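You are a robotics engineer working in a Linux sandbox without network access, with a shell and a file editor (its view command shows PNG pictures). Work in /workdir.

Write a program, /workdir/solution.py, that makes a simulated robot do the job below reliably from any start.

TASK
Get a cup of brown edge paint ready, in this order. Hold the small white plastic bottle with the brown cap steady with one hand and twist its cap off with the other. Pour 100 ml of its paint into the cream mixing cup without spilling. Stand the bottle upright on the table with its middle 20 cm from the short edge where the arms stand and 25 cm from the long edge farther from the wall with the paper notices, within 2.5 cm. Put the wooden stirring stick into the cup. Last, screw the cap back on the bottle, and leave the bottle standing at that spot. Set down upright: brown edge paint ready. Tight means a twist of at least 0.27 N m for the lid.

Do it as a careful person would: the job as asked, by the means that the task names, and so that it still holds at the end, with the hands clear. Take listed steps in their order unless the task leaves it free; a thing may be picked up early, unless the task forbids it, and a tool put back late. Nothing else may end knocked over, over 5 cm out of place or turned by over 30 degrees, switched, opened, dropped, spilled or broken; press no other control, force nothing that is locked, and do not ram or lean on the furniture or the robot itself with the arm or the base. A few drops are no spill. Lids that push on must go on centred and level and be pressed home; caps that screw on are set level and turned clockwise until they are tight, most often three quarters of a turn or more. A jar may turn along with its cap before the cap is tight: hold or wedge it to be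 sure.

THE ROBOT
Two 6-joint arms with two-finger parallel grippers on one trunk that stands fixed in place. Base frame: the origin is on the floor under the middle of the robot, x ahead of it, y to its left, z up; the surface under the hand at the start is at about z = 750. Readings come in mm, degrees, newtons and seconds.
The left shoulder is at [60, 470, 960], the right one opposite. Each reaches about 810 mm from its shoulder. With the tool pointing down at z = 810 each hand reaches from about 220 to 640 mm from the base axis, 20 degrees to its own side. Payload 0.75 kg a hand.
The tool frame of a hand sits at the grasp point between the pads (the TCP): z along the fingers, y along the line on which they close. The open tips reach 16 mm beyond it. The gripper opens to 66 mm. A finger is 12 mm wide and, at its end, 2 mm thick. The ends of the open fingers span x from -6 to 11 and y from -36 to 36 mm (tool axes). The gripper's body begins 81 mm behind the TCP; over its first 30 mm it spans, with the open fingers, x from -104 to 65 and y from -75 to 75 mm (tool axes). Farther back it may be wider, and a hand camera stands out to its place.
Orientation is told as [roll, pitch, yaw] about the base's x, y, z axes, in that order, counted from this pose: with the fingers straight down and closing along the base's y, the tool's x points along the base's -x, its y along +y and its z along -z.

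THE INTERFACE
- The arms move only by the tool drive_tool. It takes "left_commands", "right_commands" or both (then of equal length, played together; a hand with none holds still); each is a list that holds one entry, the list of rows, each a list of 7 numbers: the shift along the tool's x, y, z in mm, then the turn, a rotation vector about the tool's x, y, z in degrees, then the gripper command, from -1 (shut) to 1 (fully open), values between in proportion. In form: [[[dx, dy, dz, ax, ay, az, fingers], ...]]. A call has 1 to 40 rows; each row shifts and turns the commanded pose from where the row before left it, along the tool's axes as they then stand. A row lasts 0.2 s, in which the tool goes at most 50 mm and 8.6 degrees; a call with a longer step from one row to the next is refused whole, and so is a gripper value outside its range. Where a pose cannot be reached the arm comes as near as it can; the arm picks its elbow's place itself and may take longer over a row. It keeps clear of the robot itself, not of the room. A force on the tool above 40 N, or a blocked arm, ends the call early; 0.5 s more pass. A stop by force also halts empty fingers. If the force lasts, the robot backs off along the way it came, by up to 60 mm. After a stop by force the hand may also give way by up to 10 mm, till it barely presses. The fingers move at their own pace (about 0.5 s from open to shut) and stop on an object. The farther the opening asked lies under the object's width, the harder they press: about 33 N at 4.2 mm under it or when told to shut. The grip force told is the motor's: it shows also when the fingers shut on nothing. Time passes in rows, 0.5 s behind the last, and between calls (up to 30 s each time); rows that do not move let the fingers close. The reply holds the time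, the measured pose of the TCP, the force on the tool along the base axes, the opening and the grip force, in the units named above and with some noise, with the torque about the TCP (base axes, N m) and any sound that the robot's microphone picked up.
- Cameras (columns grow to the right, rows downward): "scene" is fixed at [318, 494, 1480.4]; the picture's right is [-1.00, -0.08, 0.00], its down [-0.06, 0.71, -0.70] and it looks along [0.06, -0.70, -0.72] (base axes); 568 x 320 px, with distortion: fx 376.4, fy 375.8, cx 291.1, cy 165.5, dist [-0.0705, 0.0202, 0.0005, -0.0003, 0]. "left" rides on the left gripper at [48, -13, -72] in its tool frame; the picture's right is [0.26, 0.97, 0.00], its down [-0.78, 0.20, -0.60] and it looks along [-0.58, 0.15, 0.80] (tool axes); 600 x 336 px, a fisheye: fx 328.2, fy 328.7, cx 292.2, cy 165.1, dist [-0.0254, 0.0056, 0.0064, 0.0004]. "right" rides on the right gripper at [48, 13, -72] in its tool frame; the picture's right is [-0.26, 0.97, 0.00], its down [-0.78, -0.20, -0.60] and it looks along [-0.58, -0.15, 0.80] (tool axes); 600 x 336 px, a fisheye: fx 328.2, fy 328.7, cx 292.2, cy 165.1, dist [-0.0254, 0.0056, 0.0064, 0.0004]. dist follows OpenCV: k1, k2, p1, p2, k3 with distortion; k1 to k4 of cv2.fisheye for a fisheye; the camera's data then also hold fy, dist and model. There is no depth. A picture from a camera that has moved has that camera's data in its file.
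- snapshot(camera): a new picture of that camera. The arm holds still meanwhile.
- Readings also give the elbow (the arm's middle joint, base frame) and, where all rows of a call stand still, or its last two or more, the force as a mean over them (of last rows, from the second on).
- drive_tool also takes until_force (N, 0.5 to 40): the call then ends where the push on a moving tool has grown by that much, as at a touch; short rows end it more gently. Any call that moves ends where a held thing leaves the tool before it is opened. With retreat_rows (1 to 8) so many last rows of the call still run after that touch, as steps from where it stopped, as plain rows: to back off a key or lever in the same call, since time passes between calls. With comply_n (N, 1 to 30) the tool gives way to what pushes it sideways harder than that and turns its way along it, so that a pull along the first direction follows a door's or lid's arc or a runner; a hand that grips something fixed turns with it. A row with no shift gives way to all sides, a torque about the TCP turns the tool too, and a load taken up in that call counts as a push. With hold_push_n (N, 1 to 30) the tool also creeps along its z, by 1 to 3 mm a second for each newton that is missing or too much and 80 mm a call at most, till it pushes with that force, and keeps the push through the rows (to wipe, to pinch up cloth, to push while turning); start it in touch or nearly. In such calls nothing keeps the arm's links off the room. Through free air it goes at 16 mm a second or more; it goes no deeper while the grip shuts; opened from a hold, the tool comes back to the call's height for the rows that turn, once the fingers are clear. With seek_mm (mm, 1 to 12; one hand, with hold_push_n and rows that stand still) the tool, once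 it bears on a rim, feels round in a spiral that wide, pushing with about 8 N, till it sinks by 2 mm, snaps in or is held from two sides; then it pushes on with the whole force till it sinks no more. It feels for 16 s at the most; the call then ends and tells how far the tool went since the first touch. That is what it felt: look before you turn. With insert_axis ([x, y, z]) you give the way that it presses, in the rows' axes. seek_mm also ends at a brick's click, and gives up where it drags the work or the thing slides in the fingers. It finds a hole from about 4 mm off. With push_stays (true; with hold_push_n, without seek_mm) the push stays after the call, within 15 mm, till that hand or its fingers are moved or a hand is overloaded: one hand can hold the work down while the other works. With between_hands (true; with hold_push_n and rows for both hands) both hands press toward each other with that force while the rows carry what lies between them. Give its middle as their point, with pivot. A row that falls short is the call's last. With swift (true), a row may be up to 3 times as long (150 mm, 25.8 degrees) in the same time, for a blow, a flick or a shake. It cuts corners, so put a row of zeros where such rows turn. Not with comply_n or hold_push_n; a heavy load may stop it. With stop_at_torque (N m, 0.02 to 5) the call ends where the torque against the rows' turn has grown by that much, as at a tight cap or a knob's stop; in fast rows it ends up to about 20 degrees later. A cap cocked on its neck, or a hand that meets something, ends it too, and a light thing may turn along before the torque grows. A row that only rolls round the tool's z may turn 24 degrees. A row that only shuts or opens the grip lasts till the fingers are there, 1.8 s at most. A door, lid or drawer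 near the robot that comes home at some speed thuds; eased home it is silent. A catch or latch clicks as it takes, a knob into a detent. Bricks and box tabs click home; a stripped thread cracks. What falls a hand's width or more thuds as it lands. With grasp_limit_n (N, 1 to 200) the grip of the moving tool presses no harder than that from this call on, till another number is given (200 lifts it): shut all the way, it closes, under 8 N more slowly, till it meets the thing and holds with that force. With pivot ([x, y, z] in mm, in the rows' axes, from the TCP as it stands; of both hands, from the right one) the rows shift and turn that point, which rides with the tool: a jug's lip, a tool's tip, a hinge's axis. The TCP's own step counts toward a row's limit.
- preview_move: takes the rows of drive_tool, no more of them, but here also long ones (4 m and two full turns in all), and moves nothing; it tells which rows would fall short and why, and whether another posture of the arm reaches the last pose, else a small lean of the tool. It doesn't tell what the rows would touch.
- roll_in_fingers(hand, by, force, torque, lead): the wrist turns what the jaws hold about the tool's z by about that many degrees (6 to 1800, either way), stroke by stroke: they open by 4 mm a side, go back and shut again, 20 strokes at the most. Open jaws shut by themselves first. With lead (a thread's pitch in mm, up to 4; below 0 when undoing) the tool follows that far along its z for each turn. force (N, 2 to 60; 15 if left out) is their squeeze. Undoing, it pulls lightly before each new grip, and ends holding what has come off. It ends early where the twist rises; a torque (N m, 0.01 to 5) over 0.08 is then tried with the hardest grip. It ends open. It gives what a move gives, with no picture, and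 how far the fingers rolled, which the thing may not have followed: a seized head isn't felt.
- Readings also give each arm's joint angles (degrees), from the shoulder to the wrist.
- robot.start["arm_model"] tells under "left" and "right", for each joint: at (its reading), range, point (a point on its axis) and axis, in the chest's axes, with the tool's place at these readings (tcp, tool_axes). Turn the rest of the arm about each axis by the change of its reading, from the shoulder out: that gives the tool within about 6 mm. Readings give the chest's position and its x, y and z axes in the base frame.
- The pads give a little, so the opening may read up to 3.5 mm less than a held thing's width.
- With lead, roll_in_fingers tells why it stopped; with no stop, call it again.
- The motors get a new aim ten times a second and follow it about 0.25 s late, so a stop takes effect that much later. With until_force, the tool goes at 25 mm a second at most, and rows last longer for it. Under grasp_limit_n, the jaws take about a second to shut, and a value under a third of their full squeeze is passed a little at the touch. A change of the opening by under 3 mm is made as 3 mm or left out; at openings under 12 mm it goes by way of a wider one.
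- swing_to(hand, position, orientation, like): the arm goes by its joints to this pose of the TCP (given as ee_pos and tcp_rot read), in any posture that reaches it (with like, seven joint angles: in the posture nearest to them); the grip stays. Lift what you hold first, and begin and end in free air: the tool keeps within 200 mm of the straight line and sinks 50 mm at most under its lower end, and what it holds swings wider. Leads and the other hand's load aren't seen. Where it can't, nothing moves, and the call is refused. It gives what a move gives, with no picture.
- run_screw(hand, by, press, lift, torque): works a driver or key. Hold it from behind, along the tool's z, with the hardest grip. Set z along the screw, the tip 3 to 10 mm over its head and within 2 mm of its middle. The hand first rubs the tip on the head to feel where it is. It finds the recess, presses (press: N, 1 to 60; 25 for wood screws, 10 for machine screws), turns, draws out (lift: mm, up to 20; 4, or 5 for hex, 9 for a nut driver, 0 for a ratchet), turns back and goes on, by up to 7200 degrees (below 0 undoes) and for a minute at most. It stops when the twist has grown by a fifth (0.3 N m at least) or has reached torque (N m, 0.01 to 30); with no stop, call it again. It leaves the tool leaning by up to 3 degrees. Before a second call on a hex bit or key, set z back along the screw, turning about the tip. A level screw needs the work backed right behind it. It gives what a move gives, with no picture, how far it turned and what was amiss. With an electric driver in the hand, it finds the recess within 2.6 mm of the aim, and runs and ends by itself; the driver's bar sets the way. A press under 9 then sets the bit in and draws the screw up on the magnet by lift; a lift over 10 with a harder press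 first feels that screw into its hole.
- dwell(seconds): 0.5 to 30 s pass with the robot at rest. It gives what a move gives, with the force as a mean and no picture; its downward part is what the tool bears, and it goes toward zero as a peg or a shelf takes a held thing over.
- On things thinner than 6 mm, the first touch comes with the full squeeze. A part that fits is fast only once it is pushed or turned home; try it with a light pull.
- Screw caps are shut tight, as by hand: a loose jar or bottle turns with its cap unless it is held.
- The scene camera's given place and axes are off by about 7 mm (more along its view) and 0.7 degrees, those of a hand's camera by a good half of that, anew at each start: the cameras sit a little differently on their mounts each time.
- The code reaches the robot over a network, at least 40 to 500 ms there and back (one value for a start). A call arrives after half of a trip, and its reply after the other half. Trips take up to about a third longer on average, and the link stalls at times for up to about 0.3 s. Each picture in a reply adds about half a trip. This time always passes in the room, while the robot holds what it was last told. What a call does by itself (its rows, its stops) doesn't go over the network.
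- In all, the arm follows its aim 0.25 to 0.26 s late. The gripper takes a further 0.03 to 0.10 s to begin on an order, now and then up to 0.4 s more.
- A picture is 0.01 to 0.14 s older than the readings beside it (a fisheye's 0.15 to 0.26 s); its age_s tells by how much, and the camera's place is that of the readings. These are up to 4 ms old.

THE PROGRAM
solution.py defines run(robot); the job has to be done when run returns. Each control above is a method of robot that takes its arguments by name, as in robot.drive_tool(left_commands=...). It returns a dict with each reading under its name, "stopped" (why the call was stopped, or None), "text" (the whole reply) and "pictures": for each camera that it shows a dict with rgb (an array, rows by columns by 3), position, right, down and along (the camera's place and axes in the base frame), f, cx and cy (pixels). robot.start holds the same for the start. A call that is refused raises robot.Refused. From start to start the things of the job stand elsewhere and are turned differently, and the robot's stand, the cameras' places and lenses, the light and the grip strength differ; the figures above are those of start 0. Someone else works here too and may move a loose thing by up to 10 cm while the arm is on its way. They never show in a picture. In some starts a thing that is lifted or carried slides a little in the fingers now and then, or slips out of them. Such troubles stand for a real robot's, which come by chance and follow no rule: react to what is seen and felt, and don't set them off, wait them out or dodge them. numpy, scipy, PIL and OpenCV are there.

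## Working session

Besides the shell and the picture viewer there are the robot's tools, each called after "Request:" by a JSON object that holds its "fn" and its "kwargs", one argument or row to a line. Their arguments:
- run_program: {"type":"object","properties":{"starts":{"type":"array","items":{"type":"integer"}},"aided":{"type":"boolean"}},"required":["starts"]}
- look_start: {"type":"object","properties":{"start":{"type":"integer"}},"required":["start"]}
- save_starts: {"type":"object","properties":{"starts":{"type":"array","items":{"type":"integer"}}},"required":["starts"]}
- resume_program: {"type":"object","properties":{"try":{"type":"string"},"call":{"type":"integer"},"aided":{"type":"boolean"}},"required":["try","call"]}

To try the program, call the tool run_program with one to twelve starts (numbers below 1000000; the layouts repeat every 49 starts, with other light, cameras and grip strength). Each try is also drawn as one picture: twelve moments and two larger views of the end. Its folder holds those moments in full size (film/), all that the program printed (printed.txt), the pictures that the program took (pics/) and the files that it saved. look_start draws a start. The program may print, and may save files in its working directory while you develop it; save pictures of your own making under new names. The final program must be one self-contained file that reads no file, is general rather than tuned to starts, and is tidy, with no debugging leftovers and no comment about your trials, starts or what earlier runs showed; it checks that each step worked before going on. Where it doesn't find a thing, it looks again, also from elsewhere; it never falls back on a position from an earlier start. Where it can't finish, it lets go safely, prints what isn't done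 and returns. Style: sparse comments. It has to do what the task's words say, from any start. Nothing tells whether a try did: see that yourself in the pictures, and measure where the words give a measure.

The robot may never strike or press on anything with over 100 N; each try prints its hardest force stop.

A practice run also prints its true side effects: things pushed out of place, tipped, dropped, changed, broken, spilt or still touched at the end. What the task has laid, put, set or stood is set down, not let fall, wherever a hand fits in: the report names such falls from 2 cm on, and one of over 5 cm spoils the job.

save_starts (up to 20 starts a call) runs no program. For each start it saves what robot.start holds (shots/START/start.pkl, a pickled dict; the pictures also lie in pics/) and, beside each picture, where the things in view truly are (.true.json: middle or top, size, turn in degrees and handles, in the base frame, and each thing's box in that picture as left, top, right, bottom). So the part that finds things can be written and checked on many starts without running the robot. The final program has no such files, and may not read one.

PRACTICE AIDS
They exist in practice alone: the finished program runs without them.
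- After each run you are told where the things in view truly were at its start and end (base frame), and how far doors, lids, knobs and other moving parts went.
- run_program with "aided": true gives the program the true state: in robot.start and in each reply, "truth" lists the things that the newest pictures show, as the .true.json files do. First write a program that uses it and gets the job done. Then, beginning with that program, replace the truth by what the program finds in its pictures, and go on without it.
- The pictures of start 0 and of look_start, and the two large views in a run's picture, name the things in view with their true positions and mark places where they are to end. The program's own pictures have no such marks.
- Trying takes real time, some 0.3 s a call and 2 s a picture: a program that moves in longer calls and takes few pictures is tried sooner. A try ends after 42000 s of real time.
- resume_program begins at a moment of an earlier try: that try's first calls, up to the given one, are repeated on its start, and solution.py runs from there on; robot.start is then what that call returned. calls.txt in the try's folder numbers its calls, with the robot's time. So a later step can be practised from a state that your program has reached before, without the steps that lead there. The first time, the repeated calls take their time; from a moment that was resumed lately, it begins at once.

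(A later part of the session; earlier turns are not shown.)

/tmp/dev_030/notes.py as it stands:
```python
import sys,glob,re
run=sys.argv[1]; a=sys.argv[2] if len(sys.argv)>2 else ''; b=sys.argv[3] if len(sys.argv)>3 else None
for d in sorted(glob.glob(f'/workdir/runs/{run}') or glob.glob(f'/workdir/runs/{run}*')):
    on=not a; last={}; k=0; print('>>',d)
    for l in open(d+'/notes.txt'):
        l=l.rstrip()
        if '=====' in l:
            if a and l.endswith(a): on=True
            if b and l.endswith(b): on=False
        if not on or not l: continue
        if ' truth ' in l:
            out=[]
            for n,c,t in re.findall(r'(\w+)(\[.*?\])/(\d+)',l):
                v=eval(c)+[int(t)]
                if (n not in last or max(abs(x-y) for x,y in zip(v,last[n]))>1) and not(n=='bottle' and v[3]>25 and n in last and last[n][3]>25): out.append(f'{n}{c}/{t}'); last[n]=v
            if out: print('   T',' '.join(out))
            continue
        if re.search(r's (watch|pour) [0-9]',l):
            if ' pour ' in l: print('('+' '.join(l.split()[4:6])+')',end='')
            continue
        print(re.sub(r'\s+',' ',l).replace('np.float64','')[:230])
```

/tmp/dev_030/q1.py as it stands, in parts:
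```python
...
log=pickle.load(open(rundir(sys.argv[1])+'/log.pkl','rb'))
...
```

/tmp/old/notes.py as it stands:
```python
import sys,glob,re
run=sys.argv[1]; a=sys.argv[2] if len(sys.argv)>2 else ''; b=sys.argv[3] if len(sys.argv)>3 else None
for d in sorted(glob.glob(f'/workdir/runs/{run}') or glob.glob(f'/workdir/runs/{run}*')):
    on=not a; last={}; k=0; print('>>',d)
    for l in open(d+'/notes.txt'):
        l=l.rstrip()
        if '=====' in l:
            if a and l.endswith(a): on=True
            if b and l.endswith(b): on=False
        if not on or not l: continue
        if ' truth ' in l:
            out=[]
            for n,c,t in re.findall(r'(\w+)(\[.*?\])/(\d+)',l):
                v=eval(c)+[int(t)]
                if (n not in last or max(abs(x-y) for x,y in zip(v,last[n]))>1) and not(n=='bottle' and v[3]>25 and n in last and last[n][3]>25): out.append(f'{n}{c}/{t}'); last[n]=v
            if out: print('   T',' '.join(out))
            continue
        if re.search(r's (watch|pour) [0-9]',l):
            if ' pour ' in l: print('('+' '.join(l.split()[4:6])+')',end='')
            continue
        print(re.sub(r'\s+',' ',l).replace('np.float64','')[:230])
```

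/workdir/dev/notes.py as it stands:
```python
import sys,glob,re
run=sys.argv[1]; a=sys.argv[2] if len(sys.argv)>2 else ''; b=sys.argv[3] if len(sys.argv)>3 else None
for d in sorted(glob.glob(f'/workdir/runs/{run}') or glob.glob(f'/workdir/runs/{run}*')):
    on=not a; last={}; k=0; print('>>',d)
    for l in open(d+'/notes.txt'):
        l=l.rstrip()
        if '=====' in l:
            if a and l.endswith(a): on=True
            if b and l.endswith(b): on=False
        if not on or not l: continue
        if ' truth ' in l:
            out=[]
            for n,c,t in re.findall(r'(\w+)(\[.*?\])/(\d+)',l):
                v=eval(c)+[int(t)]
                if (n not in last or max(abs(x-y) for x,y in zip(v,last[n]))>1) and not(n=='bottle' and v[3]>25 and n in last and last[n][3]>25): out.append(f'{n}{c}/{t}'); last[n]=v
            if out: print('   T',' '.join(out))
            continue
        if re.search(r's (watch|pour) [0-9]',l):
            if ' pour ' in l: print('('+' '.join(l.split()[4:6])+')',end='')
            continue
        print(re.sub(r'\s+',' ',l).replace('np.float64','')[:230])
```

```bash
cd /workdir; cat dev/shapes.py
```

```text
class Lathe:
    """Outlines of a round thing as seen from eye; heights count along axis from origin, which may be many places."""

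    def __init__(self, origin, axis, eye, sight=None):
        self.origin, self.axis = np.asarray(origin, float)[..., None, :], np.asarray(axis, float)
        self.high = (eye - self.origin) @ self.axis
        flat = eye - self.origin - self.high[..., None] * self.axis
        self.off = np.maximum(np.linalg.norm(flat, axis=-1), 1e-6)
        self.near = flat / self.off[..., None]
        self.side = np.cross(self.axis, self.near)
        self.sight = sight or (np.median(self.high), np.median(self.off))

    def spoke(self, angle):
        return np.cos(angle)[..., None] * self.near + np.sin(angle)[..., None] * self.side

    def limb(self, r, h, flare=0.0):
        return np.arccos(np.clip((r + flare * (self.high - h)) / self.off, -0.995, 0.995))

    def arc(self, r, h, first, last, n, kind=ANY):
        angle = first + (last - first) * (np.arange(n) + 0.5) / n
        middle, spoke = self.origin + h * self.axis, self.spoke(angle)
        P = middle + r * spoke
        return P, self.spoke(angle + np.pi / 2), P - 0.05 * r * spoke, np.full((*P.shape[:-1], 1), kind)

    def near_arc(self, r, h, n, kind=ANY, share=1.0):
        return self.arc(r, h, -share * self.limb(r, h), share * self.limb(r, h), n, kind)

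    def far_arc(self, r, h, n, kind=ANY):
        return self.arc(r, h, self.limb(r, h), 2 * np.pi - self.limb(r, h), n, kind)

    def walls(self, r0, h0, r1, h1, n, kind=ANY):
        flare = (r1 - r0) / (h1 - h0)
        spoke = self.spoke(self.limb(r0, h0, flare) * np.repeat([1, -1], n))
        t = np.tile((np.arange(n) + 0.5) / n, 2)[:, None]
        middle = self.origin + (h0 + t * (h1 - h0)) * self.axis
        P = middle + (r0 + t * (r1 - r0)) * spoke
        return P, self.axis + flare * spoke, middle, np.full((*P.shape[:-1], 1), kind)


# The bottle's heights count from its mouth, the cup's from its rim, the cap's from its middle.
TABLE, BOTTLE, CUP = 750.0, 148.0, 90.0
PLATFORM = np.array([[-200.0, -620, 767], [172, 620, 833]])
CAP_SEAT, CUP_FLOOR = -5.0, 2.5


def cap_outline(lathe, h=0.0):
    if lathe.sight[0] < h + 8:
        return join(lathe.walls(16.5, h - 7, 16.5, h + 5, 6), lathe.near_arc(16.0, h + 8, 14))
    return join(lathe.far_arc(16.1, h + 7.8, 26), lathe.walls(16.5, h - 8, 16.5, h + 6, 4))


def ring_outline(lathe, fine):
    if not fine:
        return lathe.near_arc(15.8, -17.6, 16, DARK_LINE, 0.9)
    up = 1 if lathe.sight[0] > -17.6 else -1
    return join(lathe.near_arc(16.4, -17.6 - 0.6 * up, 24, DARK_IN), lathe.near_arc(14.0, -17.6 + 0.9 * up, 24, LIGHT_IN, 0.9))


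def body_outline(lathe):
    parts = [lathe.walls(28, -146, 28, -47, 12), lathe.walls(27.4, -42, 15.4, -22, 5)]
    if lathe.sight[0] > 30 + lathe.sight[1]:
        parts[1] = lathe.arc(27.6, -44, lathe.limb(28, -44), lathe.limb(28, -44) + 0.7, 5)
        parts.append(lathe.arc(27.6, -44, -lathe.limb(28, -44), -lathe.limb(28, -44) - 0.7, 5))
    if lathe.sight[0] > -100:
        parts.append(lathe.near_arc(27.5, -148, 8))
    return join(*parts)


def bottle_outline(lathe, capped):
    high, off = lathe.sight
    close = math.hypot(high, off) < 170
    if capped:
        edge = lathe.near_arc(16.4, -18.2, 14, DARK_IN, 0.9)
        return join(cap_outline(lathe, CAP_SEAT), edge, body_outline(lathe))
    if high > 0.3 * off:
        neck = join(lathe.near_arc(13.0, 0, 16, DARK_IN), lathe.far_arc(13.7, 0, 12), lathe.walls(14, -15, 14, -1, 3))
    else:
        neck = join(lathe.walls(14, -15, 14, -1, 5), lathe.near_arc(14, 0, 10))
    return join(ring_outline(lathe, close and abs(high) > 0.4 * off), neck, body_outline(lathe))


def cup_outline(lathe):
    return join(lathe.far_arc(35.0, 0, 30), lathe.near_arc(33.5, 0, 20, DARK_IN, 0.9),
                lathe.walls(28, -90, 35, 0, 10), lathe.near_arc(28, -90, 12))


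def stick_outline(x, z=TABLE + 3.5):
    along, side = rz(x[2])[:, 0], rz(x[2])[:, 1]
    middle = np.array([x[0], x[1], z])
    return join(*[segment(middle + s * 7 * side - 66 * along, middle + s * 7 * side + 66 * along, -s * side, 16, ANY) for s in (1, -1)],
                *[segment(middle + s * 75 * along - 3 * side, middle + s * 75 * along + 3 * side, -s * along, 4, ANY) for s in (1, -1)])


def corner_points(x):
    """The table's corner, and a point on its long and on its short edge."""
    return np.array([x[0], x[1], TABLE]) + [0 * UP, 220 * rz(x[2])[:, 0], -220 * rz(x[3])[:, 1]]


def corner_outline(x):
    corner, *ends = corner_points(x)
    return join(*[segment(corner + (end - corner) / 22, end, unit(other - corner), 40, LIGHT_IN) for end, other in (ends, ends[::-1])])


FINGER_EDGES = (((6.5, 0.2, 16.4), (-0.4, 0.2, 16.5), 8), ((-2.5, 0.47, 13.9), (-19.84, 5.18, -35), 20),
                ((8.77, 3.31, 14), (15.65, 17.78, -20), 20))
FINGER = np.array([(-2, 0, 17), (8, 0, 17), (9, 4, 17), (-21, 4.5, -35), (17, 19, -20), (22, 30, -50), (-30, 30, -55), (-30, 7, -55)])


def calibrate_mount(picture, p, R, width):
    """A hand camera's true place and axes in the tool frame, from the edges of the fingers."""
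    view = View(picture, None)
    P, T, inner, kinds = join(*[segment(np.add(a, [0, width / 2, 0]) * [1, s, 1], np.add(b, [0, width / 2, 0]) * [1, s, 1], 0, n, DARK_IN)
                                for s in (1, -1) for a, b, n in FINGER_EDGES])
    inner = np.sign(P * [0, 1, 0]) * (width / 2 + 3) + [3, 0, 0]
    P, T, inner = P @ R.T + p, T @ R.T, inner @ R.T + p
    uv = view.project(P)
    normal = unit(view.project(P + 0.1 * T) - uv)[:, ::-1] * [1, -1]
    normal *= 2 * np.sign(((uv - view.project(inner)) * normal).sum(1))[:, None]
    grey = cv2.GaussianBlur(np.log(view.rgb.mean(-1) + 15), (0, 0), 1.2)
    shifts = grid(0, [15] * 3, 1.25)
    shifts = shifts[np.linalg.norm(shifts, axis=1) < 16]
    uv = view.project(P - shifts[:, None])
    best = np.clip(view.sample(uv + normal, grey) - view.sample(uv - normal, grey), -0.1, 0.4).mean(1).argmax()

    def outline(x):
        return (P - view.eye - x[:3]) @ rot(x[3:]) + view.eye, T, (inner - view.eye - x[:3]) @ rot(x[3:]) + view.eye, kinds

    x = fit(view, outline, [*shifts[best], 0, 0, 0], [8, 8, 8, 0.5, 0.5, 0.5], (6, 4, 3, 3), np.zeros(6), 8.0).x
    return (view.eye + x[:3] - p) @ R, view.R @ rot(-x[3:]) @ R


Sighting = collections.namedtuple("Sighting", "place axis share spread")


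def find_round(view, outline, places, step, axis, check):
    """Where a round thing's outline fits best, or None."""
    best = None
    sigma = [20, 20, np.ptp(places[:, 2]) / 2 + (4.0 if view.fisheye else 0.3), *[2.5 if view.fisheye else 0.5] * 2]
    for place in search(view, lambda P: outline(Lathe(P, axis, view.eye)), places, step, 5):
        pixels, sight = step * view.f[0] / norm(place - view.eye), Lathe(place, axis, view.eye).sight
        x, _, share, spread = fit(view, lambda x: outline(Lathe(x[:3], lean(axis, x[3:]), view.eye, sight)), [*place, 0, 0],
                                  sigma, (max(3, round(1.5 * pixels)), 3, 2, 2))
        if share > (best.share if best else 0.5) and check(Lathe(x[:3], lean(axis, x[3:]), view.eye)):
            best = Sighting(x[:3], lean(axis, x[3:]), share, spread)
    return best


def is_brown(colour, white):
    r, g, b = colour / white
    return bool(g < 0.7 and r > 1.05 * g and r > 1.05 * b and g > 0.8 * b)


def find_bottle(view, places, step, capped, axis=UP):
    def check(lathe):
        white = view.colour(lathe.arc(23, -35, -1, 1, 9)[0])
        if capped:
            return any(is_brown(view.colour(lathe.arc(r, CAP_SEAT + h, -1, 1, 9)[0]), white) for r, h in ((16.5, 2), (10, 8)))
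        return not view.colour(lathe.near_arc(15.8, -17.6, 9, share=0.7)[0]).mean() > 0.93 * white.mean()

    return find_round(view, lambda lathe: bottle_outline(lathe, capped), places, step, axis, check)


def find_cap(view, places, step):
    def check(lathe):
        return is_brown(view.colour(lathe.arc(9, 8, 0, 6, 9)[0]), view.colour(lathe.arc(45, -8, 0, 6, 15)[0]))

    return find_round(view, lambda lathe: join(cap_outline(lathe), lathe.near_arc(16.4, -8, 18, DARK_IN)), places, step, UP, check)


def find_cup(view, places, step):
    def check(lathe):
        wall = view.colour(lathe.far_arc(32, -10, 12)[0])
        return bool(wall.mean() > 0.3 * np.percentile(view.rgb, 95) and wall.max() < 1.6 * wall.min())

    return find_round(view, cup_outline, places, step, UP, check)


def slid(x, point, axis):
    """A held thing's point and axis after a shift and a turn in the plane of the pads, and a little give across it."""
    turn = ry(x[2]) @ rz(x[4])
    return turn @ point + [x[0], x[3], x[1]], turn @ axis


def find_slide(view, outline):
    """The slide at which a held thing's outline fits best, or None."""
    grain, fits = view.grain(2.5), []
    for turn in (-12, -6, 0, 6, 12):
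        starts = sorted(itertools.product(range(-8, 25, 3), range(-15, 16, 3), [turn], [0], [0]), key=lambda x: -agreement(view, grain, *outline(x)[:2]))
        fits += [fit(view, outline, x, [6, 6, 4, 1, 2], (8, 5, 3, 2)) for x in (*starts[:3], [0, 0, turn / 2, 0, 0])]
    best = max(fits, key=lambda found: found.share - 0.005 * norm(found.x) + 0.01 * min(found.x[0], 0))
    find_slide.last = best.x, best.share  #D
    return best.x if best.share > 0.55 else None


def held_bottle_outline(lathe):
    """The bottle as a hand's camera sees it from close by and from below."""
    wall, cone = lathe.limb(28, -46), lathe.limb(27.6, -43, -0.58)
    return join(lathe.walls(28, -120, 28, -47, 16), lathe.arc(27.6, -43, cone, wall, 6), lathe.arc(27.6, -43, -cone, -wall, 6),
                lathe.walls(27.4, -42, 15.4, -22, 5), lathe.near_arc(16.4, -17, 20, DARK_IN))


def plan_view(view, centre, half, step, z):
    """The picture laid flat at height z, with rows along y and columns along x, and which of it is in sight."""
    x, y = np.meshgrid(*[np.arange(c - half, c + half + 0.1, step) for c in centre[:2]])
    P = np.stack([x, y, np.full(x.shape, z)], -1)
    return P, view.sample(view.project(P)), view.sees(P)


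def find_stick(view, centre, half, allowed):
    """The stick's middle and heading, as x, y and degrees, or None."""
    P, rgb, seen = plan_view(view, centre, half, 2.0, TABLE + 3)
    allowed = allowed(P)
    seen &= allowed
    warm = np.log((rgb[..., 0] + 15) / (rgb[..., 2] + 15))
    ground = cv2.medianBlur(np.clip(128 + 100 * warm, 0, 255).astype(np.uint8), 25) / 100.0 - 1.28
    warm = (np.clip(warm - ground, 0, 0.3) * seen * (rgb[..., 1] > 0.55 * rgb[..., 0])).astype(np.float32)
    u, v = np.meshgrid(*[np.arange(-50, 51) * 2.0] * 2)
    candidates = []
    for heading in range(0, 180, 4):
        a, b = np.abs(np.tensordot(rz(heading)[:2, :2].T, [u, v], 1))
        core, around = (a < 74) & (b < 5.5), (a < 98) & (b < 20) & ((a > 79) | (b > 11))
        score = cv2.filter2D(warm, -1, (core / core.sum() - 1.5 * around / around.sum()).astype(np.float32)) * allowed
        candidates.append((score.max(), *P.reshape(-1, 3)[score.argmax(), :2], heading))
    score, *x = max(candidates)
    x = fit(view, stick_outline, x, [6, 6, 3], (5 if view.fisheye else 2, 3)).x
    found = fit(view, stick_outline, x + stick_shift(view, x, centre), [6, 6, 3], (3, 2))
    find_stick.share = score, found.share  #D
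    return found.x if score > 0.05 and found.share > 0.3 else None


def stick_shift(view, x, guess):
    """How far along its line the stick lies from x; one end in sight is enough to tell."""
    t, (along, side, _) = np.arange(-180, 181, 2.0), rz(x[2]).T
    P = [*x[:2], TABLE + 3] + t[:, None] * along
    centre, *sides = [view.sample(view.project(P + s * side), view.warmth) for s in (0, 13, -13)]
    seen, excess = view.sees(P), centre - np.mean(sides, 0)
    typical = np.percentile(np.r_[excess[seen & (np.abs(t) < 75)], 0], 75)
    evidence = np.clip(excess / max(0.25 * typical, 0.03) - 1, -1, 1) * seen
    shift = max(t[40:-40], key=lambda shift: evidence[np.abs(t - shift) < 75].sum() - 0.03 * abs(shift - (guess[:2] - x[:2]) @ along[:2]))
    return shift * along


def find_handle(view, rim):
    """The upper end of a stick that leans in the cup, or None."""
    best = 0.1, None
    for azimuth, slew, foot in itertools.product(range(0, 360, 6), (-50, -25, 0, 25, 50), (24, 10)):
        low = rim - foot * rz(azimuth + slew)[:, 0] - (CUP - CUP_FLOOR) * UP
        along = unit(rim + 31 * rz(azimuth)[:, 0] - low)
        P = low + np.arange(85, 146, 5.0)[:, None] * along
        beside = 14 * unit(np.cross(along, view.eye - rim))
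        middle, *sides = [view.sample(view.project(P + s * beside), view.warmth) for s in (0, 1, -1)]
        score = (np.clip(middle - np.max(sides, 0), 0, 0.3) * view.sees(P)).mean()
        if score > best[0]:
            best = score, low + 150 * along
    find_handle.score = best[0]  #D
    return best[1]


def line_scores(view, P, outward, signed=True):
    """How sharp a step of brightness runs along each row of points P; a signed one is darker outward."""
    uv = view.project(P)
    normal = unit(np.gradient(uv, axis=-2))[..., ::-1] * [1, -1]
    pixels = ((view.project(P + outward) - uv) * normal).sum(-1, keepdims=True)
    normal *= np.sign(pixels) * np.maximum(1.2, 0.6 * np.abs(pixels))
    a, b, c, d = [view.sample(uv + t * normal, view.grey) for t in (-3, -1, 1, 3)]
    beside = np.maximum(np.abs(a - b), np.abs(c - d))
    step = (b - c - beside / 2) / 0.3 if signed else (np.abs(b - c) - beside) / 0.08
    return (np.clip(step, 0, 1) * (view.sees(P, uv) & view.sees(P, uv + 2 * normal))).sum(-1)


def lines(x, y, z):
    return np.stack(np.broadcast_arrays(x, y, z), -1)


def hide_platform(view):
    """The platform's front runs beside the table's edge and must not be taken for it."""
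    front = PLATFORM[1, 0]
    x, z = front + np.arange(-28, 29.0), PLATFORM[0 if view.eye[0] > front else 1, 2]
    score = line_scores(view, lines(x[:, None], np.arange(-600, 601, 8.0), z), [-1, 0, 0])
    peaks = (score > max(0.45 * score.max(), 8)) & (score >= np.roll(score, -1))
    front = x[peaks.argmax()] + 8 if peaks.any() and not view.fisheye else front + 5
    for y in np.arange(PLATFORM[0, 1], PLATFORM[1, 1], 40):
        view.hide_hull(np.array(list(itertools.product((60, front), (y, y + 42), PLATFORM[:, 2]))))


def find_corner(view, guess, reach, step, headings):
    """The table's heading, the corner of its near short and left long edge, and how well each of the two shows."""
    offsets, run = np.arange(-reach, reach + 0.1, step)[:, None], np.arange(0, 400 if view.fisheye else 700, 8.0)
    best = []
    for heading in headings:
        R = rz(heading)
        # Seen toward the robot, the steel mirrors the dark platform, so that edge may be the darker side.
        short = line_scores(view, lines(offsets, -run, 0) @ R.T + guess, -step * R[:, 0], view.eye[0] < 400)
        long = line_scores(view, lines(run, offsets, 0) @ R.T + guess, step * R[:, 1])
        corner = guess + R @ [offsets[short.argmax(), 0], offsets[long.argmax(), 0], 0]
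        best.append((heading, corner, np.array([short.max(), long.max()])))
    return max(best, key=lambda found: np.sqrt(found[2]).sum())


def cup_radius(level):
    return 26.5 + 7 * level / CUP


def millilitres(level):
    a, b = cup_radius(CUP_FLOOR), cup_radius(level)
    return math.pi * (level - CUP_FLOOR) * (a * a + a * b + b * b) / 3000


def paint_level(view, rim, axis):
    """The height above the table at which the cup's far wall meets the paint, or None where that is not in sight."""
    lathe, levels = Lathe(rim, axis, view.eye), np.arange(CUP_FLOOR, 70, 0.25)
    spokes = lathe.spoke(np.radians(np.arange(110, 251, 4.0)))
    P = rim + (levels - CUP)[:, None, None] * axis + cup_radius(levels)[:, None, None] * spokes
    ray = view.eye - P
    through = P + ray * (((rim - P) @ axis) / (ray @ axis))[..., None] - rim
    seen = view.sees(P) & (np.linalg.norm(through, axis=-1) < 31.5)
    if seen[len(levels) // 2].sum() < 10:
        return None
    red = cv2.GaussianBlur(np.log((view.rgb[..., 0] + 20) / (view.rgb[..., 1] + 20)), (0, 0), 0.8)
    red -= np.median(view.sample(view.project(lathe.far_arc(33, -8, 30)[0]), red))
    above, below = [view.sample(view.project(P + s * axis), 3 * red - view.grey) for s in (1.8, -1.8)]
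    painted = np.clip(view.sample(view.project(P - 5 * axis), red) / 0.12, 0, 1)
    score = (np.clip(below - above, 0, 0.9) * painted * seen).sum(1) / np.maximum(seen.sum(1), 12)
    paint_level.last = score.max(), seen[score.argmax()].sum()  #D
    if score.max() < 0.12:
        return CUP_FLOOR
    weight = np.maximum(score - 0.6 * score.max(), 0) * (np.abs(levels - levels[score.argmax()]) < 4)
    return float(weight @ levels / weight.sum())
```

```bash
cd /workdir; python dev/notes.py 034_start9805 uncap pour | grep -v " learn .*True" | cut -c1-150 | head -90; for r in runs/034_*; do echo $r $(tail -1 $r/calls.txt) $(tail -1 $r/notes.txt); done
```

```text
>> /workdir/runs/034_start9805
#30 66s ===== uncap
   T bottle[378, -8, 824]/0 cup[474, 25, 795]/0 stick[279, 87, 752]/0
#32 67s plan the bottle 50 gap 22 [-61. 43. 109. -19. -49. 7.]
   T lid[378, -8, 893]/0
#36 75s sight left [375.07 -2.97 895.5 ] [ 2.78 -2.38] 0.67 tool [-59.19 -4.35 71.13] dq [-0.1 -0.6 1. 0.4 -0.8 2.2]
#44 81s sight left [379.03 -7.48 901.56] [ 0.47 -1.14] 0.76 tool [-83.93 -0.59 34.74] dq [-0.1 -0.5 0.9 0.3 -0.8 2. ]
#46 83s sight left [378.54 -6.86 900.01] [ 0.05 -0.47] 0.73 tool [-74.12 -1.11 5.12] dq [-0.1 -0.4 0.8 0.3 -0.8 1.9]
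#51 88s closed left 50.6
#51 88s plan carry the bottle 16 gap 33 [-59. 39. 114. 4. -48. -4.]
   T bottle[338, -15, 839]/1 lid[338, -16, 909]/1
#53 91s bottle in hand [ 0.51 -1.73 0.31 0.75 -0.06] 0.88 [-69.96 -0.59 -19.72]
#56 95s down 20 [ 0.9 -2.6 -12.7] [-4. 8. 12.]
#57 96s plan the cap 12 gap 40 [ 59. 41. 59. -4. 82. 162.]
   T bottle[340, -18, 824]/0 lid[339, -18, 894]/0
#59 102s sight right [338.85 -13.71 899.42] [0.92 1.52] 0.79 tool [ 3.69 -0.01 68.34] dq [-1.1 -1.1 1.3 4.3 -1.5 -1.8]
#63 106s sight right [338.98 -13.59 900.76] [0.62 0.87] 0.83 tool [ 0.15 -0.46 34.38] dq [-1.1 -1. 1.3 4.3 -1.5 -1.8]
#71 112s sight right [337.77 -14.7 899.25] [-1.4 -0.25] 0.73 tool [-0.91 -0.58 0.15] dq [-1.1 -1. 1.2 4.4 -1.5 -1.9]
#79 118s sight right [338. -14.33 899.16] [-0.05 0.5 ] 0.7 tool [0.73 0.34 1.46] dq [-1.1 -0.9 1.2 4.4 -1.5 -1.9]
#87 124s sight right [338.04 -14.38 898.8 ] [-0.43 0.2 ] 0.66 tool [ 3.14 0.93 -1.37] dq [-1.1 -0.9 1.2 4.4 -1.5 -2. ]
#88 126s plan the cap 6 gap 40 [ 60. 41. 59. -4. 82. 162.]
#90 127s sight right [338.4 -13.55 901.23] [0.87 1.29] 0.83 tool [ 1.15 -0.25 68.28] dq [-1.1 -0.9 1.3 4.4 -1.5 -2. ]
#95 132s sight right [338.87 -13.56 899.73] [1.04 1.02] 0.79 tool [-0.59 -0.12 39.8 ] dq [-1.1 -0.9 1.2 4.4 -1.6 -2. ]
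#103 139s sight right [337.48 -14.56 898.42] [-1.06 -0.28] 0.69 tool [-1.29 0.56 1.67] dq [-1.1 -0.9 1.3 4.4 -1.6 -2. ]
#111 144s sight right [338.11 -14.03 898.64] [-0.08 0.26] 0.67 tool [ 1.37 1.54 -0.68] dq [-1.2 -0.9 1.3 4.5 -1.6 -2. ]
#119 150s sight right [338.18 -13.93 898.21] [0.39 0.52] 0.69 tool [-1.24 -0.03 4.73] dq [-1.2 -0.9 1.3 4.4 -1.6 -2. ]
#120 152s plan the cap 6 gap 40 [ 60. 41. 59. -4. 82. 162.]
#122 153s sight right [338.75 -13.63 899.66] [1.01 1.16] 0.81 tool [ 0.36 0.19 70.76] dq [-1.2 -0.9 1.3 4.5 -1.7 -2. ]
#127 157s sight right [338.87 -13.26 899.16] [0.79 0.7 ] 0.84 tool [ 0.8 -0.17 37.36] dq [-1.1 -0.9 1.3 4.5 -1.7 -2. ]
#131 161s sight right [337.81 -14.54 897.94] [-1.38 -0.59] 0.7 tool [-0.97 -0.56 3.36] dq [-1.2 -0.9 1.3 4.5 -1.7 -2. ]
#137 165s sight right [338.01 -14.15 898.47] [0.58 0.57] 0.72 tool [ 0.84 -0.19 1.42] dq [-1.2 -0.8 1.3 4.5 -1.7 -2. ]
#145 171s sight right [338.14 -13.96 898.01] [-0.59 -0.19] 0.72 tool [ 1.68 0.5 -1.59] dq [-1.2 -0.8 1.3 4.5 -1.7 -2. ]
#146 173s plan the cap 6 gap 40 [ 60. 41. 59. -5. 82. 158.]
#148 174s sight right [338.66 -13.3 900.55] [1.16 1.15] 0.83 tool [ 0.25 0.57 70.22] dq [-1.2 -0.8 1.3 4.5 -1.8 -2. ]
#156 181s sight right [338.69 -13.19 898.85] [0.78 0.78] 0.83 tool [-0.02 -2.03 43.56] dq [-1.2 -0.8 1.3 4.5 -1.8 -2. ]
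#164 188s sight right [338.3 -13.89 897.87] [0.01 0.23] 0.73 tool [ 0.74 -0.54 -0.55] dq [-1.2 -0.8 1.3 4.5 -1.8 -2. ]
#170 192s sight right [338.53 -13.67 899.13] [0.29 0.39] 0.72 tool [0.47 0.02 2.66] dq [-1.2 -0.8 1.3 4.5 -1.8 -2. ]
#171 194s cap width 31.9
#175 205s pulled [1.44 1.67 9.89] 0.0
#176 207s pulled [ 0.82 0.65 18.46] -0.1
   T lid[340, -17, 958]/1
#178 209s sight right [339.61 -12.52 900.32] [-0.02 0.3 ] 0.84 tool [-0.48 -0.72 66.04] dq [-1.2 -0.8 1.3 4.5 -1.7 -2. ]
runs/034_start9805 378 464.3 s drive_tool #378 464s cpu 23.27
runs/034_start9806 385 468.4 s drive_tool #385 468s cpu 22.47
runs/034_start9808 295 394.1 s drive_tool #295 394s cpu 20.21
runs/034_start9809 312 510.5 s drive_tool #312 510s cpu 20.38
runs/034_start9810 306 401.5 s drive_tool #306 402s cpu 20.35
runs/034_start9811 281 448.7 s drive_tool #281 449s cpu 19.32
runs/034_start9814 345 436.3 s drive_tool #345 436s cpu 20.75
runs/034_start9816 280 383.7 s drive_tool #280 384s cpu 19.41
runs/034_start9818 292 431.8 s drive_tool #292 432s cpu 19.88
runs/034_start9822 279 428.8 s drive_tool #279 429s cpu 19.09
```

```bash
cd /workdir; cat dev/q1.py; python - <<'E'
import pickle,numpy as np
np.set_printoptions(precision=2,suppress=True,linewidth=200)
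L=pickle.load(open('runs/034_start9805/log.pkl','rb'))
for i in list(range(63,88))+list(range(95,120)):
    n,k,o=L[i]
    if n=='drive_tool':
        r=np.array(k['right_commands'][0])
        print(i,len(r),r[:,:6].sum(0),np.array(o['right_ee_pos']),np.delete(o['right_joint angles'],2))
    else: print(i,n)
E
```

```text
PARTS=['motion']; exec(open('/workdir/dev/env.py').read())
log=pickle.load(open(rundir(sys.argv[1])+'/log.pkl','rb'))
a,b=int(sys.argv[2]),int(sys.argv[3]); h=sys.argv[4] if len(sys.argv)>4 else 'left'
for i in range(a,b+1):
    n,k,o=log[i]
    if h+'_ee_pos' in o:
        rows=k.get(h+'_commands',[[]])[0]
        print(i,n,len(rows),o[h+'_ee_pos'],o[h+'_tcp_rot'],np.delete(o[h+'_joint angles'],2),o[h+'_grip_width'],o[h+'_ft_force'],[ (kk,o[kk]) for kk in o if 'reach' in kk or kk=='sound'])
    else: print(i,n,k,[(t['name'][-6:],np.round(t['centre']),round(t.get('tilt',0))) for t in o.get('truth',[]) if t['name'] in('brown paint bottle','lid','mixing cup')])
63 snapshot
64 7 [ 1.2  -2.95 39.3   0.22 -0.55 -0.49] [342.5 -16.5 901.7] [ 59.7  40.9  58.1  -4.5  82.1 162.3]
65 1 [ 1.9   0.31 -0.87 -0.1   0.29 -0.16] [341.8 -16.5 898.9] [ 59.7  41.2  58.2  -4.4  82.  161.9]
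66 1 [ 0.34  1.1  -0.79 -0.05  0.15  0.11] [341.9 -16.3 898.8] [ 59.7  41.2  58.2  -4.4  82.  162. ]
67 1 [  0.4    2.09 -12.5   -0.42   1.27   0.2 ] [342.2 -16.1 899.1] [ 59.7  41.2  58.1  -4.3  82.  161.9]
68 1 [ 0.11  0.17 -1.61 -0.05  0.16  0.01] [342.8 -15.6 899.7] [ 59.7  41.2  58.   -4.3  81.9 162.2]
69 1 [-1.91 -0.73  1.07  0.11 -0.33 -0.03] [342.1 -16.6 897.5] [ 59.7  41.2  58.5  -4.3  81.7 162.2]
70 1 [ 0.69 -1.75  7.33  0.13 -0.55 -0.01] [342.2 -16.7 897.4] [ 59.7  41.2  58.5  -4.3  81.7 162.2]
71 snapshot
72 1 [-1.71  0.21 -9.45 -0.23  0.7   0.06] [341.5 -17.8 897.3] [ 59.7  41.1  58.5  -4.3  81.9 162.2]
73 1 [ 0.25  0.28 -2.52 -0.14  0.43  0.01] [341.3 -17.7 897.8] [ 59.7  40.9  58.9  -4.3  81.6 162.2]
74 1 [ 0.06  0.09 -0.87 -0.03  0.09  0.01] [341.4 -17.7 898.3] [ 59.7  40.8  58.9  -4.3  81.5 162.2]
75 1 [ 2.11  0.93 -2.81 -0.17  0.51  0.04] [342.1 -16.9 901. ] [ 59.7  40.8  58.5  -4.4  81.8 162.3]
76 1 [-2.04 -0.89  2.64  0.16 -0.49 -0.04] [342.  -16.1 900.9] [ 59.7  40.8  58.5  -4.3  81.6 162.3]
77 1 [-1.63 -0.72  2.13  0.13 -0.39 -0.03] [341.2 -17.6 899. ] [ 59.7  40.7  59.   -4.3  81.5 162.3]
78 1 [ 0.13 -0.98  9.19  0.32 -0.89 -0.05] [341.2 -17.8 898.9] [ 59.7  40.7  59.   -4.4  81.5 162.3]
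79 snapshot
80 1 [ 2.14  0.94 -2.85 -0.17  0.52  0.04] [341.1 -17.9 899. ] [ 59.7  40.7  59.   -4.4  81.6 162.3]
81 1 [ 0.09 -0.82 10.48  0.32 -0.96 -0.08] [341.8 -16.5 898.5] [ 59.8  40.9  58.7  -4.4  81.4 162.3]
82 1 [  1.1    2.13 -21.81  -0.73   2.21   0.18] [341.7 -16.2 898.9] [ 59.8  40.9  58.5  -4.3  81.6 162.3]
83 1 [-3.15 -1.25  2.51  0.2  -0.61 -0.05] [341.7 -16.6 899.2] [ 59.7  40.9  58.5  -4.3  81.7 162.3]
84 1 [-0.3  -0.09 -0.14  0.01 -0.02 -0.  ] [341.1 -17.3 899.8] [ 59.7  40.7  58.8  -4.3  81.7 162.3]
85 1 [-1.95 -2.52 23.09  0.78 -2.37 -0.19] [340.7 -19.4 896.7] [ 59.7  40.7  59.5  -4.4  81.4 162.4]
86 1 [ -0.32   1.21 -10.11  -0.44   0.96   0.18] [340.3 -20.1 896. ] [ 59.7  40.7  59.6  -4.5  81.5 162.4]
87 snapshot
95 snapshot
96 7 [-0.37 -2.3  50.41  0.62 -1.7  -0.39] [343.2 -16.6 901.7] [ 59.8  41.   57.9  -4.7  82.2 161.8]
97 1 [-0.59 -0.39  0.85  0.25 -0.09  0.08] [342.3 -17.5 897.7] [ 59.7  41.3  58.1  -4.4  82.2 161.8]
98 1 [  0.93   2.27 -23.96  -0.82   2.43   0.2 ] [341.7 -18.1 898. ] [ 59.7  41.3  58.1  -4.3  82.4 161.8]
99 1 [ 0.42  0.26 -1.48 -0.08  0.25  0.01] [342.5 -16.6 903.9] [ 59.7  40.6  58.3  -4.3  82.  161.7]
100 1 [-2.15 -2.79 25.33  0.87 -2.58 -0.21] [342.2 -17.7 897.2] [ 59.6  41.3  58.2  -4.3  82.2 161.7]
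101 1 [  2.13  -1.03 -22.96  -0.79   2.33  -0.17] [340.8 -16.7 897.6] [ 59.8  41.3  58.2  -4.4  82.2 161.9]
102 1 [-0.39  0.04  9.82  0.29 -1.07 -0.  ] [340.8 -16.2 899. ] [ 59.8  41.1  58.2  -4.3  82.  161.9]
103 snapshot
104 1 [ -2.11   2.03 -11.15  -0.43   1.31   0.24] [341.3 -17.3 902.1] [ 59.8  40.5  58.7  -4.5  81.8 161.9]
105 1 [-1.75 -2.65 24.68  0.77 -2.26 -0.22] [341.9 -18.3 898.9] [ 59.7  40.5  59.4  -4.4  81.1 161.7]
106 1 [ 3.33 -0.92 -3.54 -0.14  0.37 -0.06] [342.6 -18.2 898.2] [ 59.6  40.8  58.9  -4.4  81.5 161.7]
107 1 [  1.77   0.81 -25.42  -0.86   2.58   0.35] [341.6 -17.  902.3] [ 59.8  40.4  58.9  -4.5  81.4 161.8]
108 1 [-2.19 -2.7  24.02  0.81 -2.45 -0.06] [342.6 -15.5 903.1] [ 59.8  40.4  58.8  -4.5  81.2 162.3]
109 1 [-4.16 -1.8   5.46  0.39 -1.2  -0.53] [340.3 -18.3 897.9] [ 59.8  40.9  58.8  -4.4  82.  162. ]
110 1 [  1.28   3.51 -12.3   -0.56   1.38   0.42] [340.  -18.1 897.1] [ 59.9  41.1  58.7  -4.4  82.  162. ]
111 snapshot
112 1 [  0.41   4.17 -11.19  -0.46   1.39   0.41] [342.5 -18.4 898.6] [ 59.6  41.1  58.4  -4.4  82.1 162. ]
113 1 [ 2.56 -3.51 -2.06 -0.17  0.54 -0.44] [341.3 -15.4 901.8] [ 59.9  40.7  58.4  -4.4  81.6 162. ]
114 1 [-3.61  0.04 24.7   0.85 -2.55  0.12] [341.8 -16.1 898.6] [ 59.8  40.9  58.7  -4.5  81.3 162. ]
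115 1 [ 1.04  1.09 -4.08 -0.07  0.19  0.1 ] [342.7 -16.5 898.7] [ 59.7  41.2  58.2  -4.5  81.8 161.9]
116 1 [ -0.57  -1.45 -19.69  -0.57   1.71  -0.15] [341.6 -17.  898.4] [ 59.8  41.2  58.3  -4.5  82.  162.1]
117 1 [ 1.02  0.4  -0.94 -0.15  0.48  0.  ] [341.7 -16.3 902.4] [ 59.8  40.5  58.7  -4.5  81.5 162.2]
118 1 [-0.38 -0.07  9.18  0.3  -0.89  0.21] [341.9 -15.8 902. ] [ 59.8  40.5  58.8  -4.5  81.2 162.2]
119 snapshot
```

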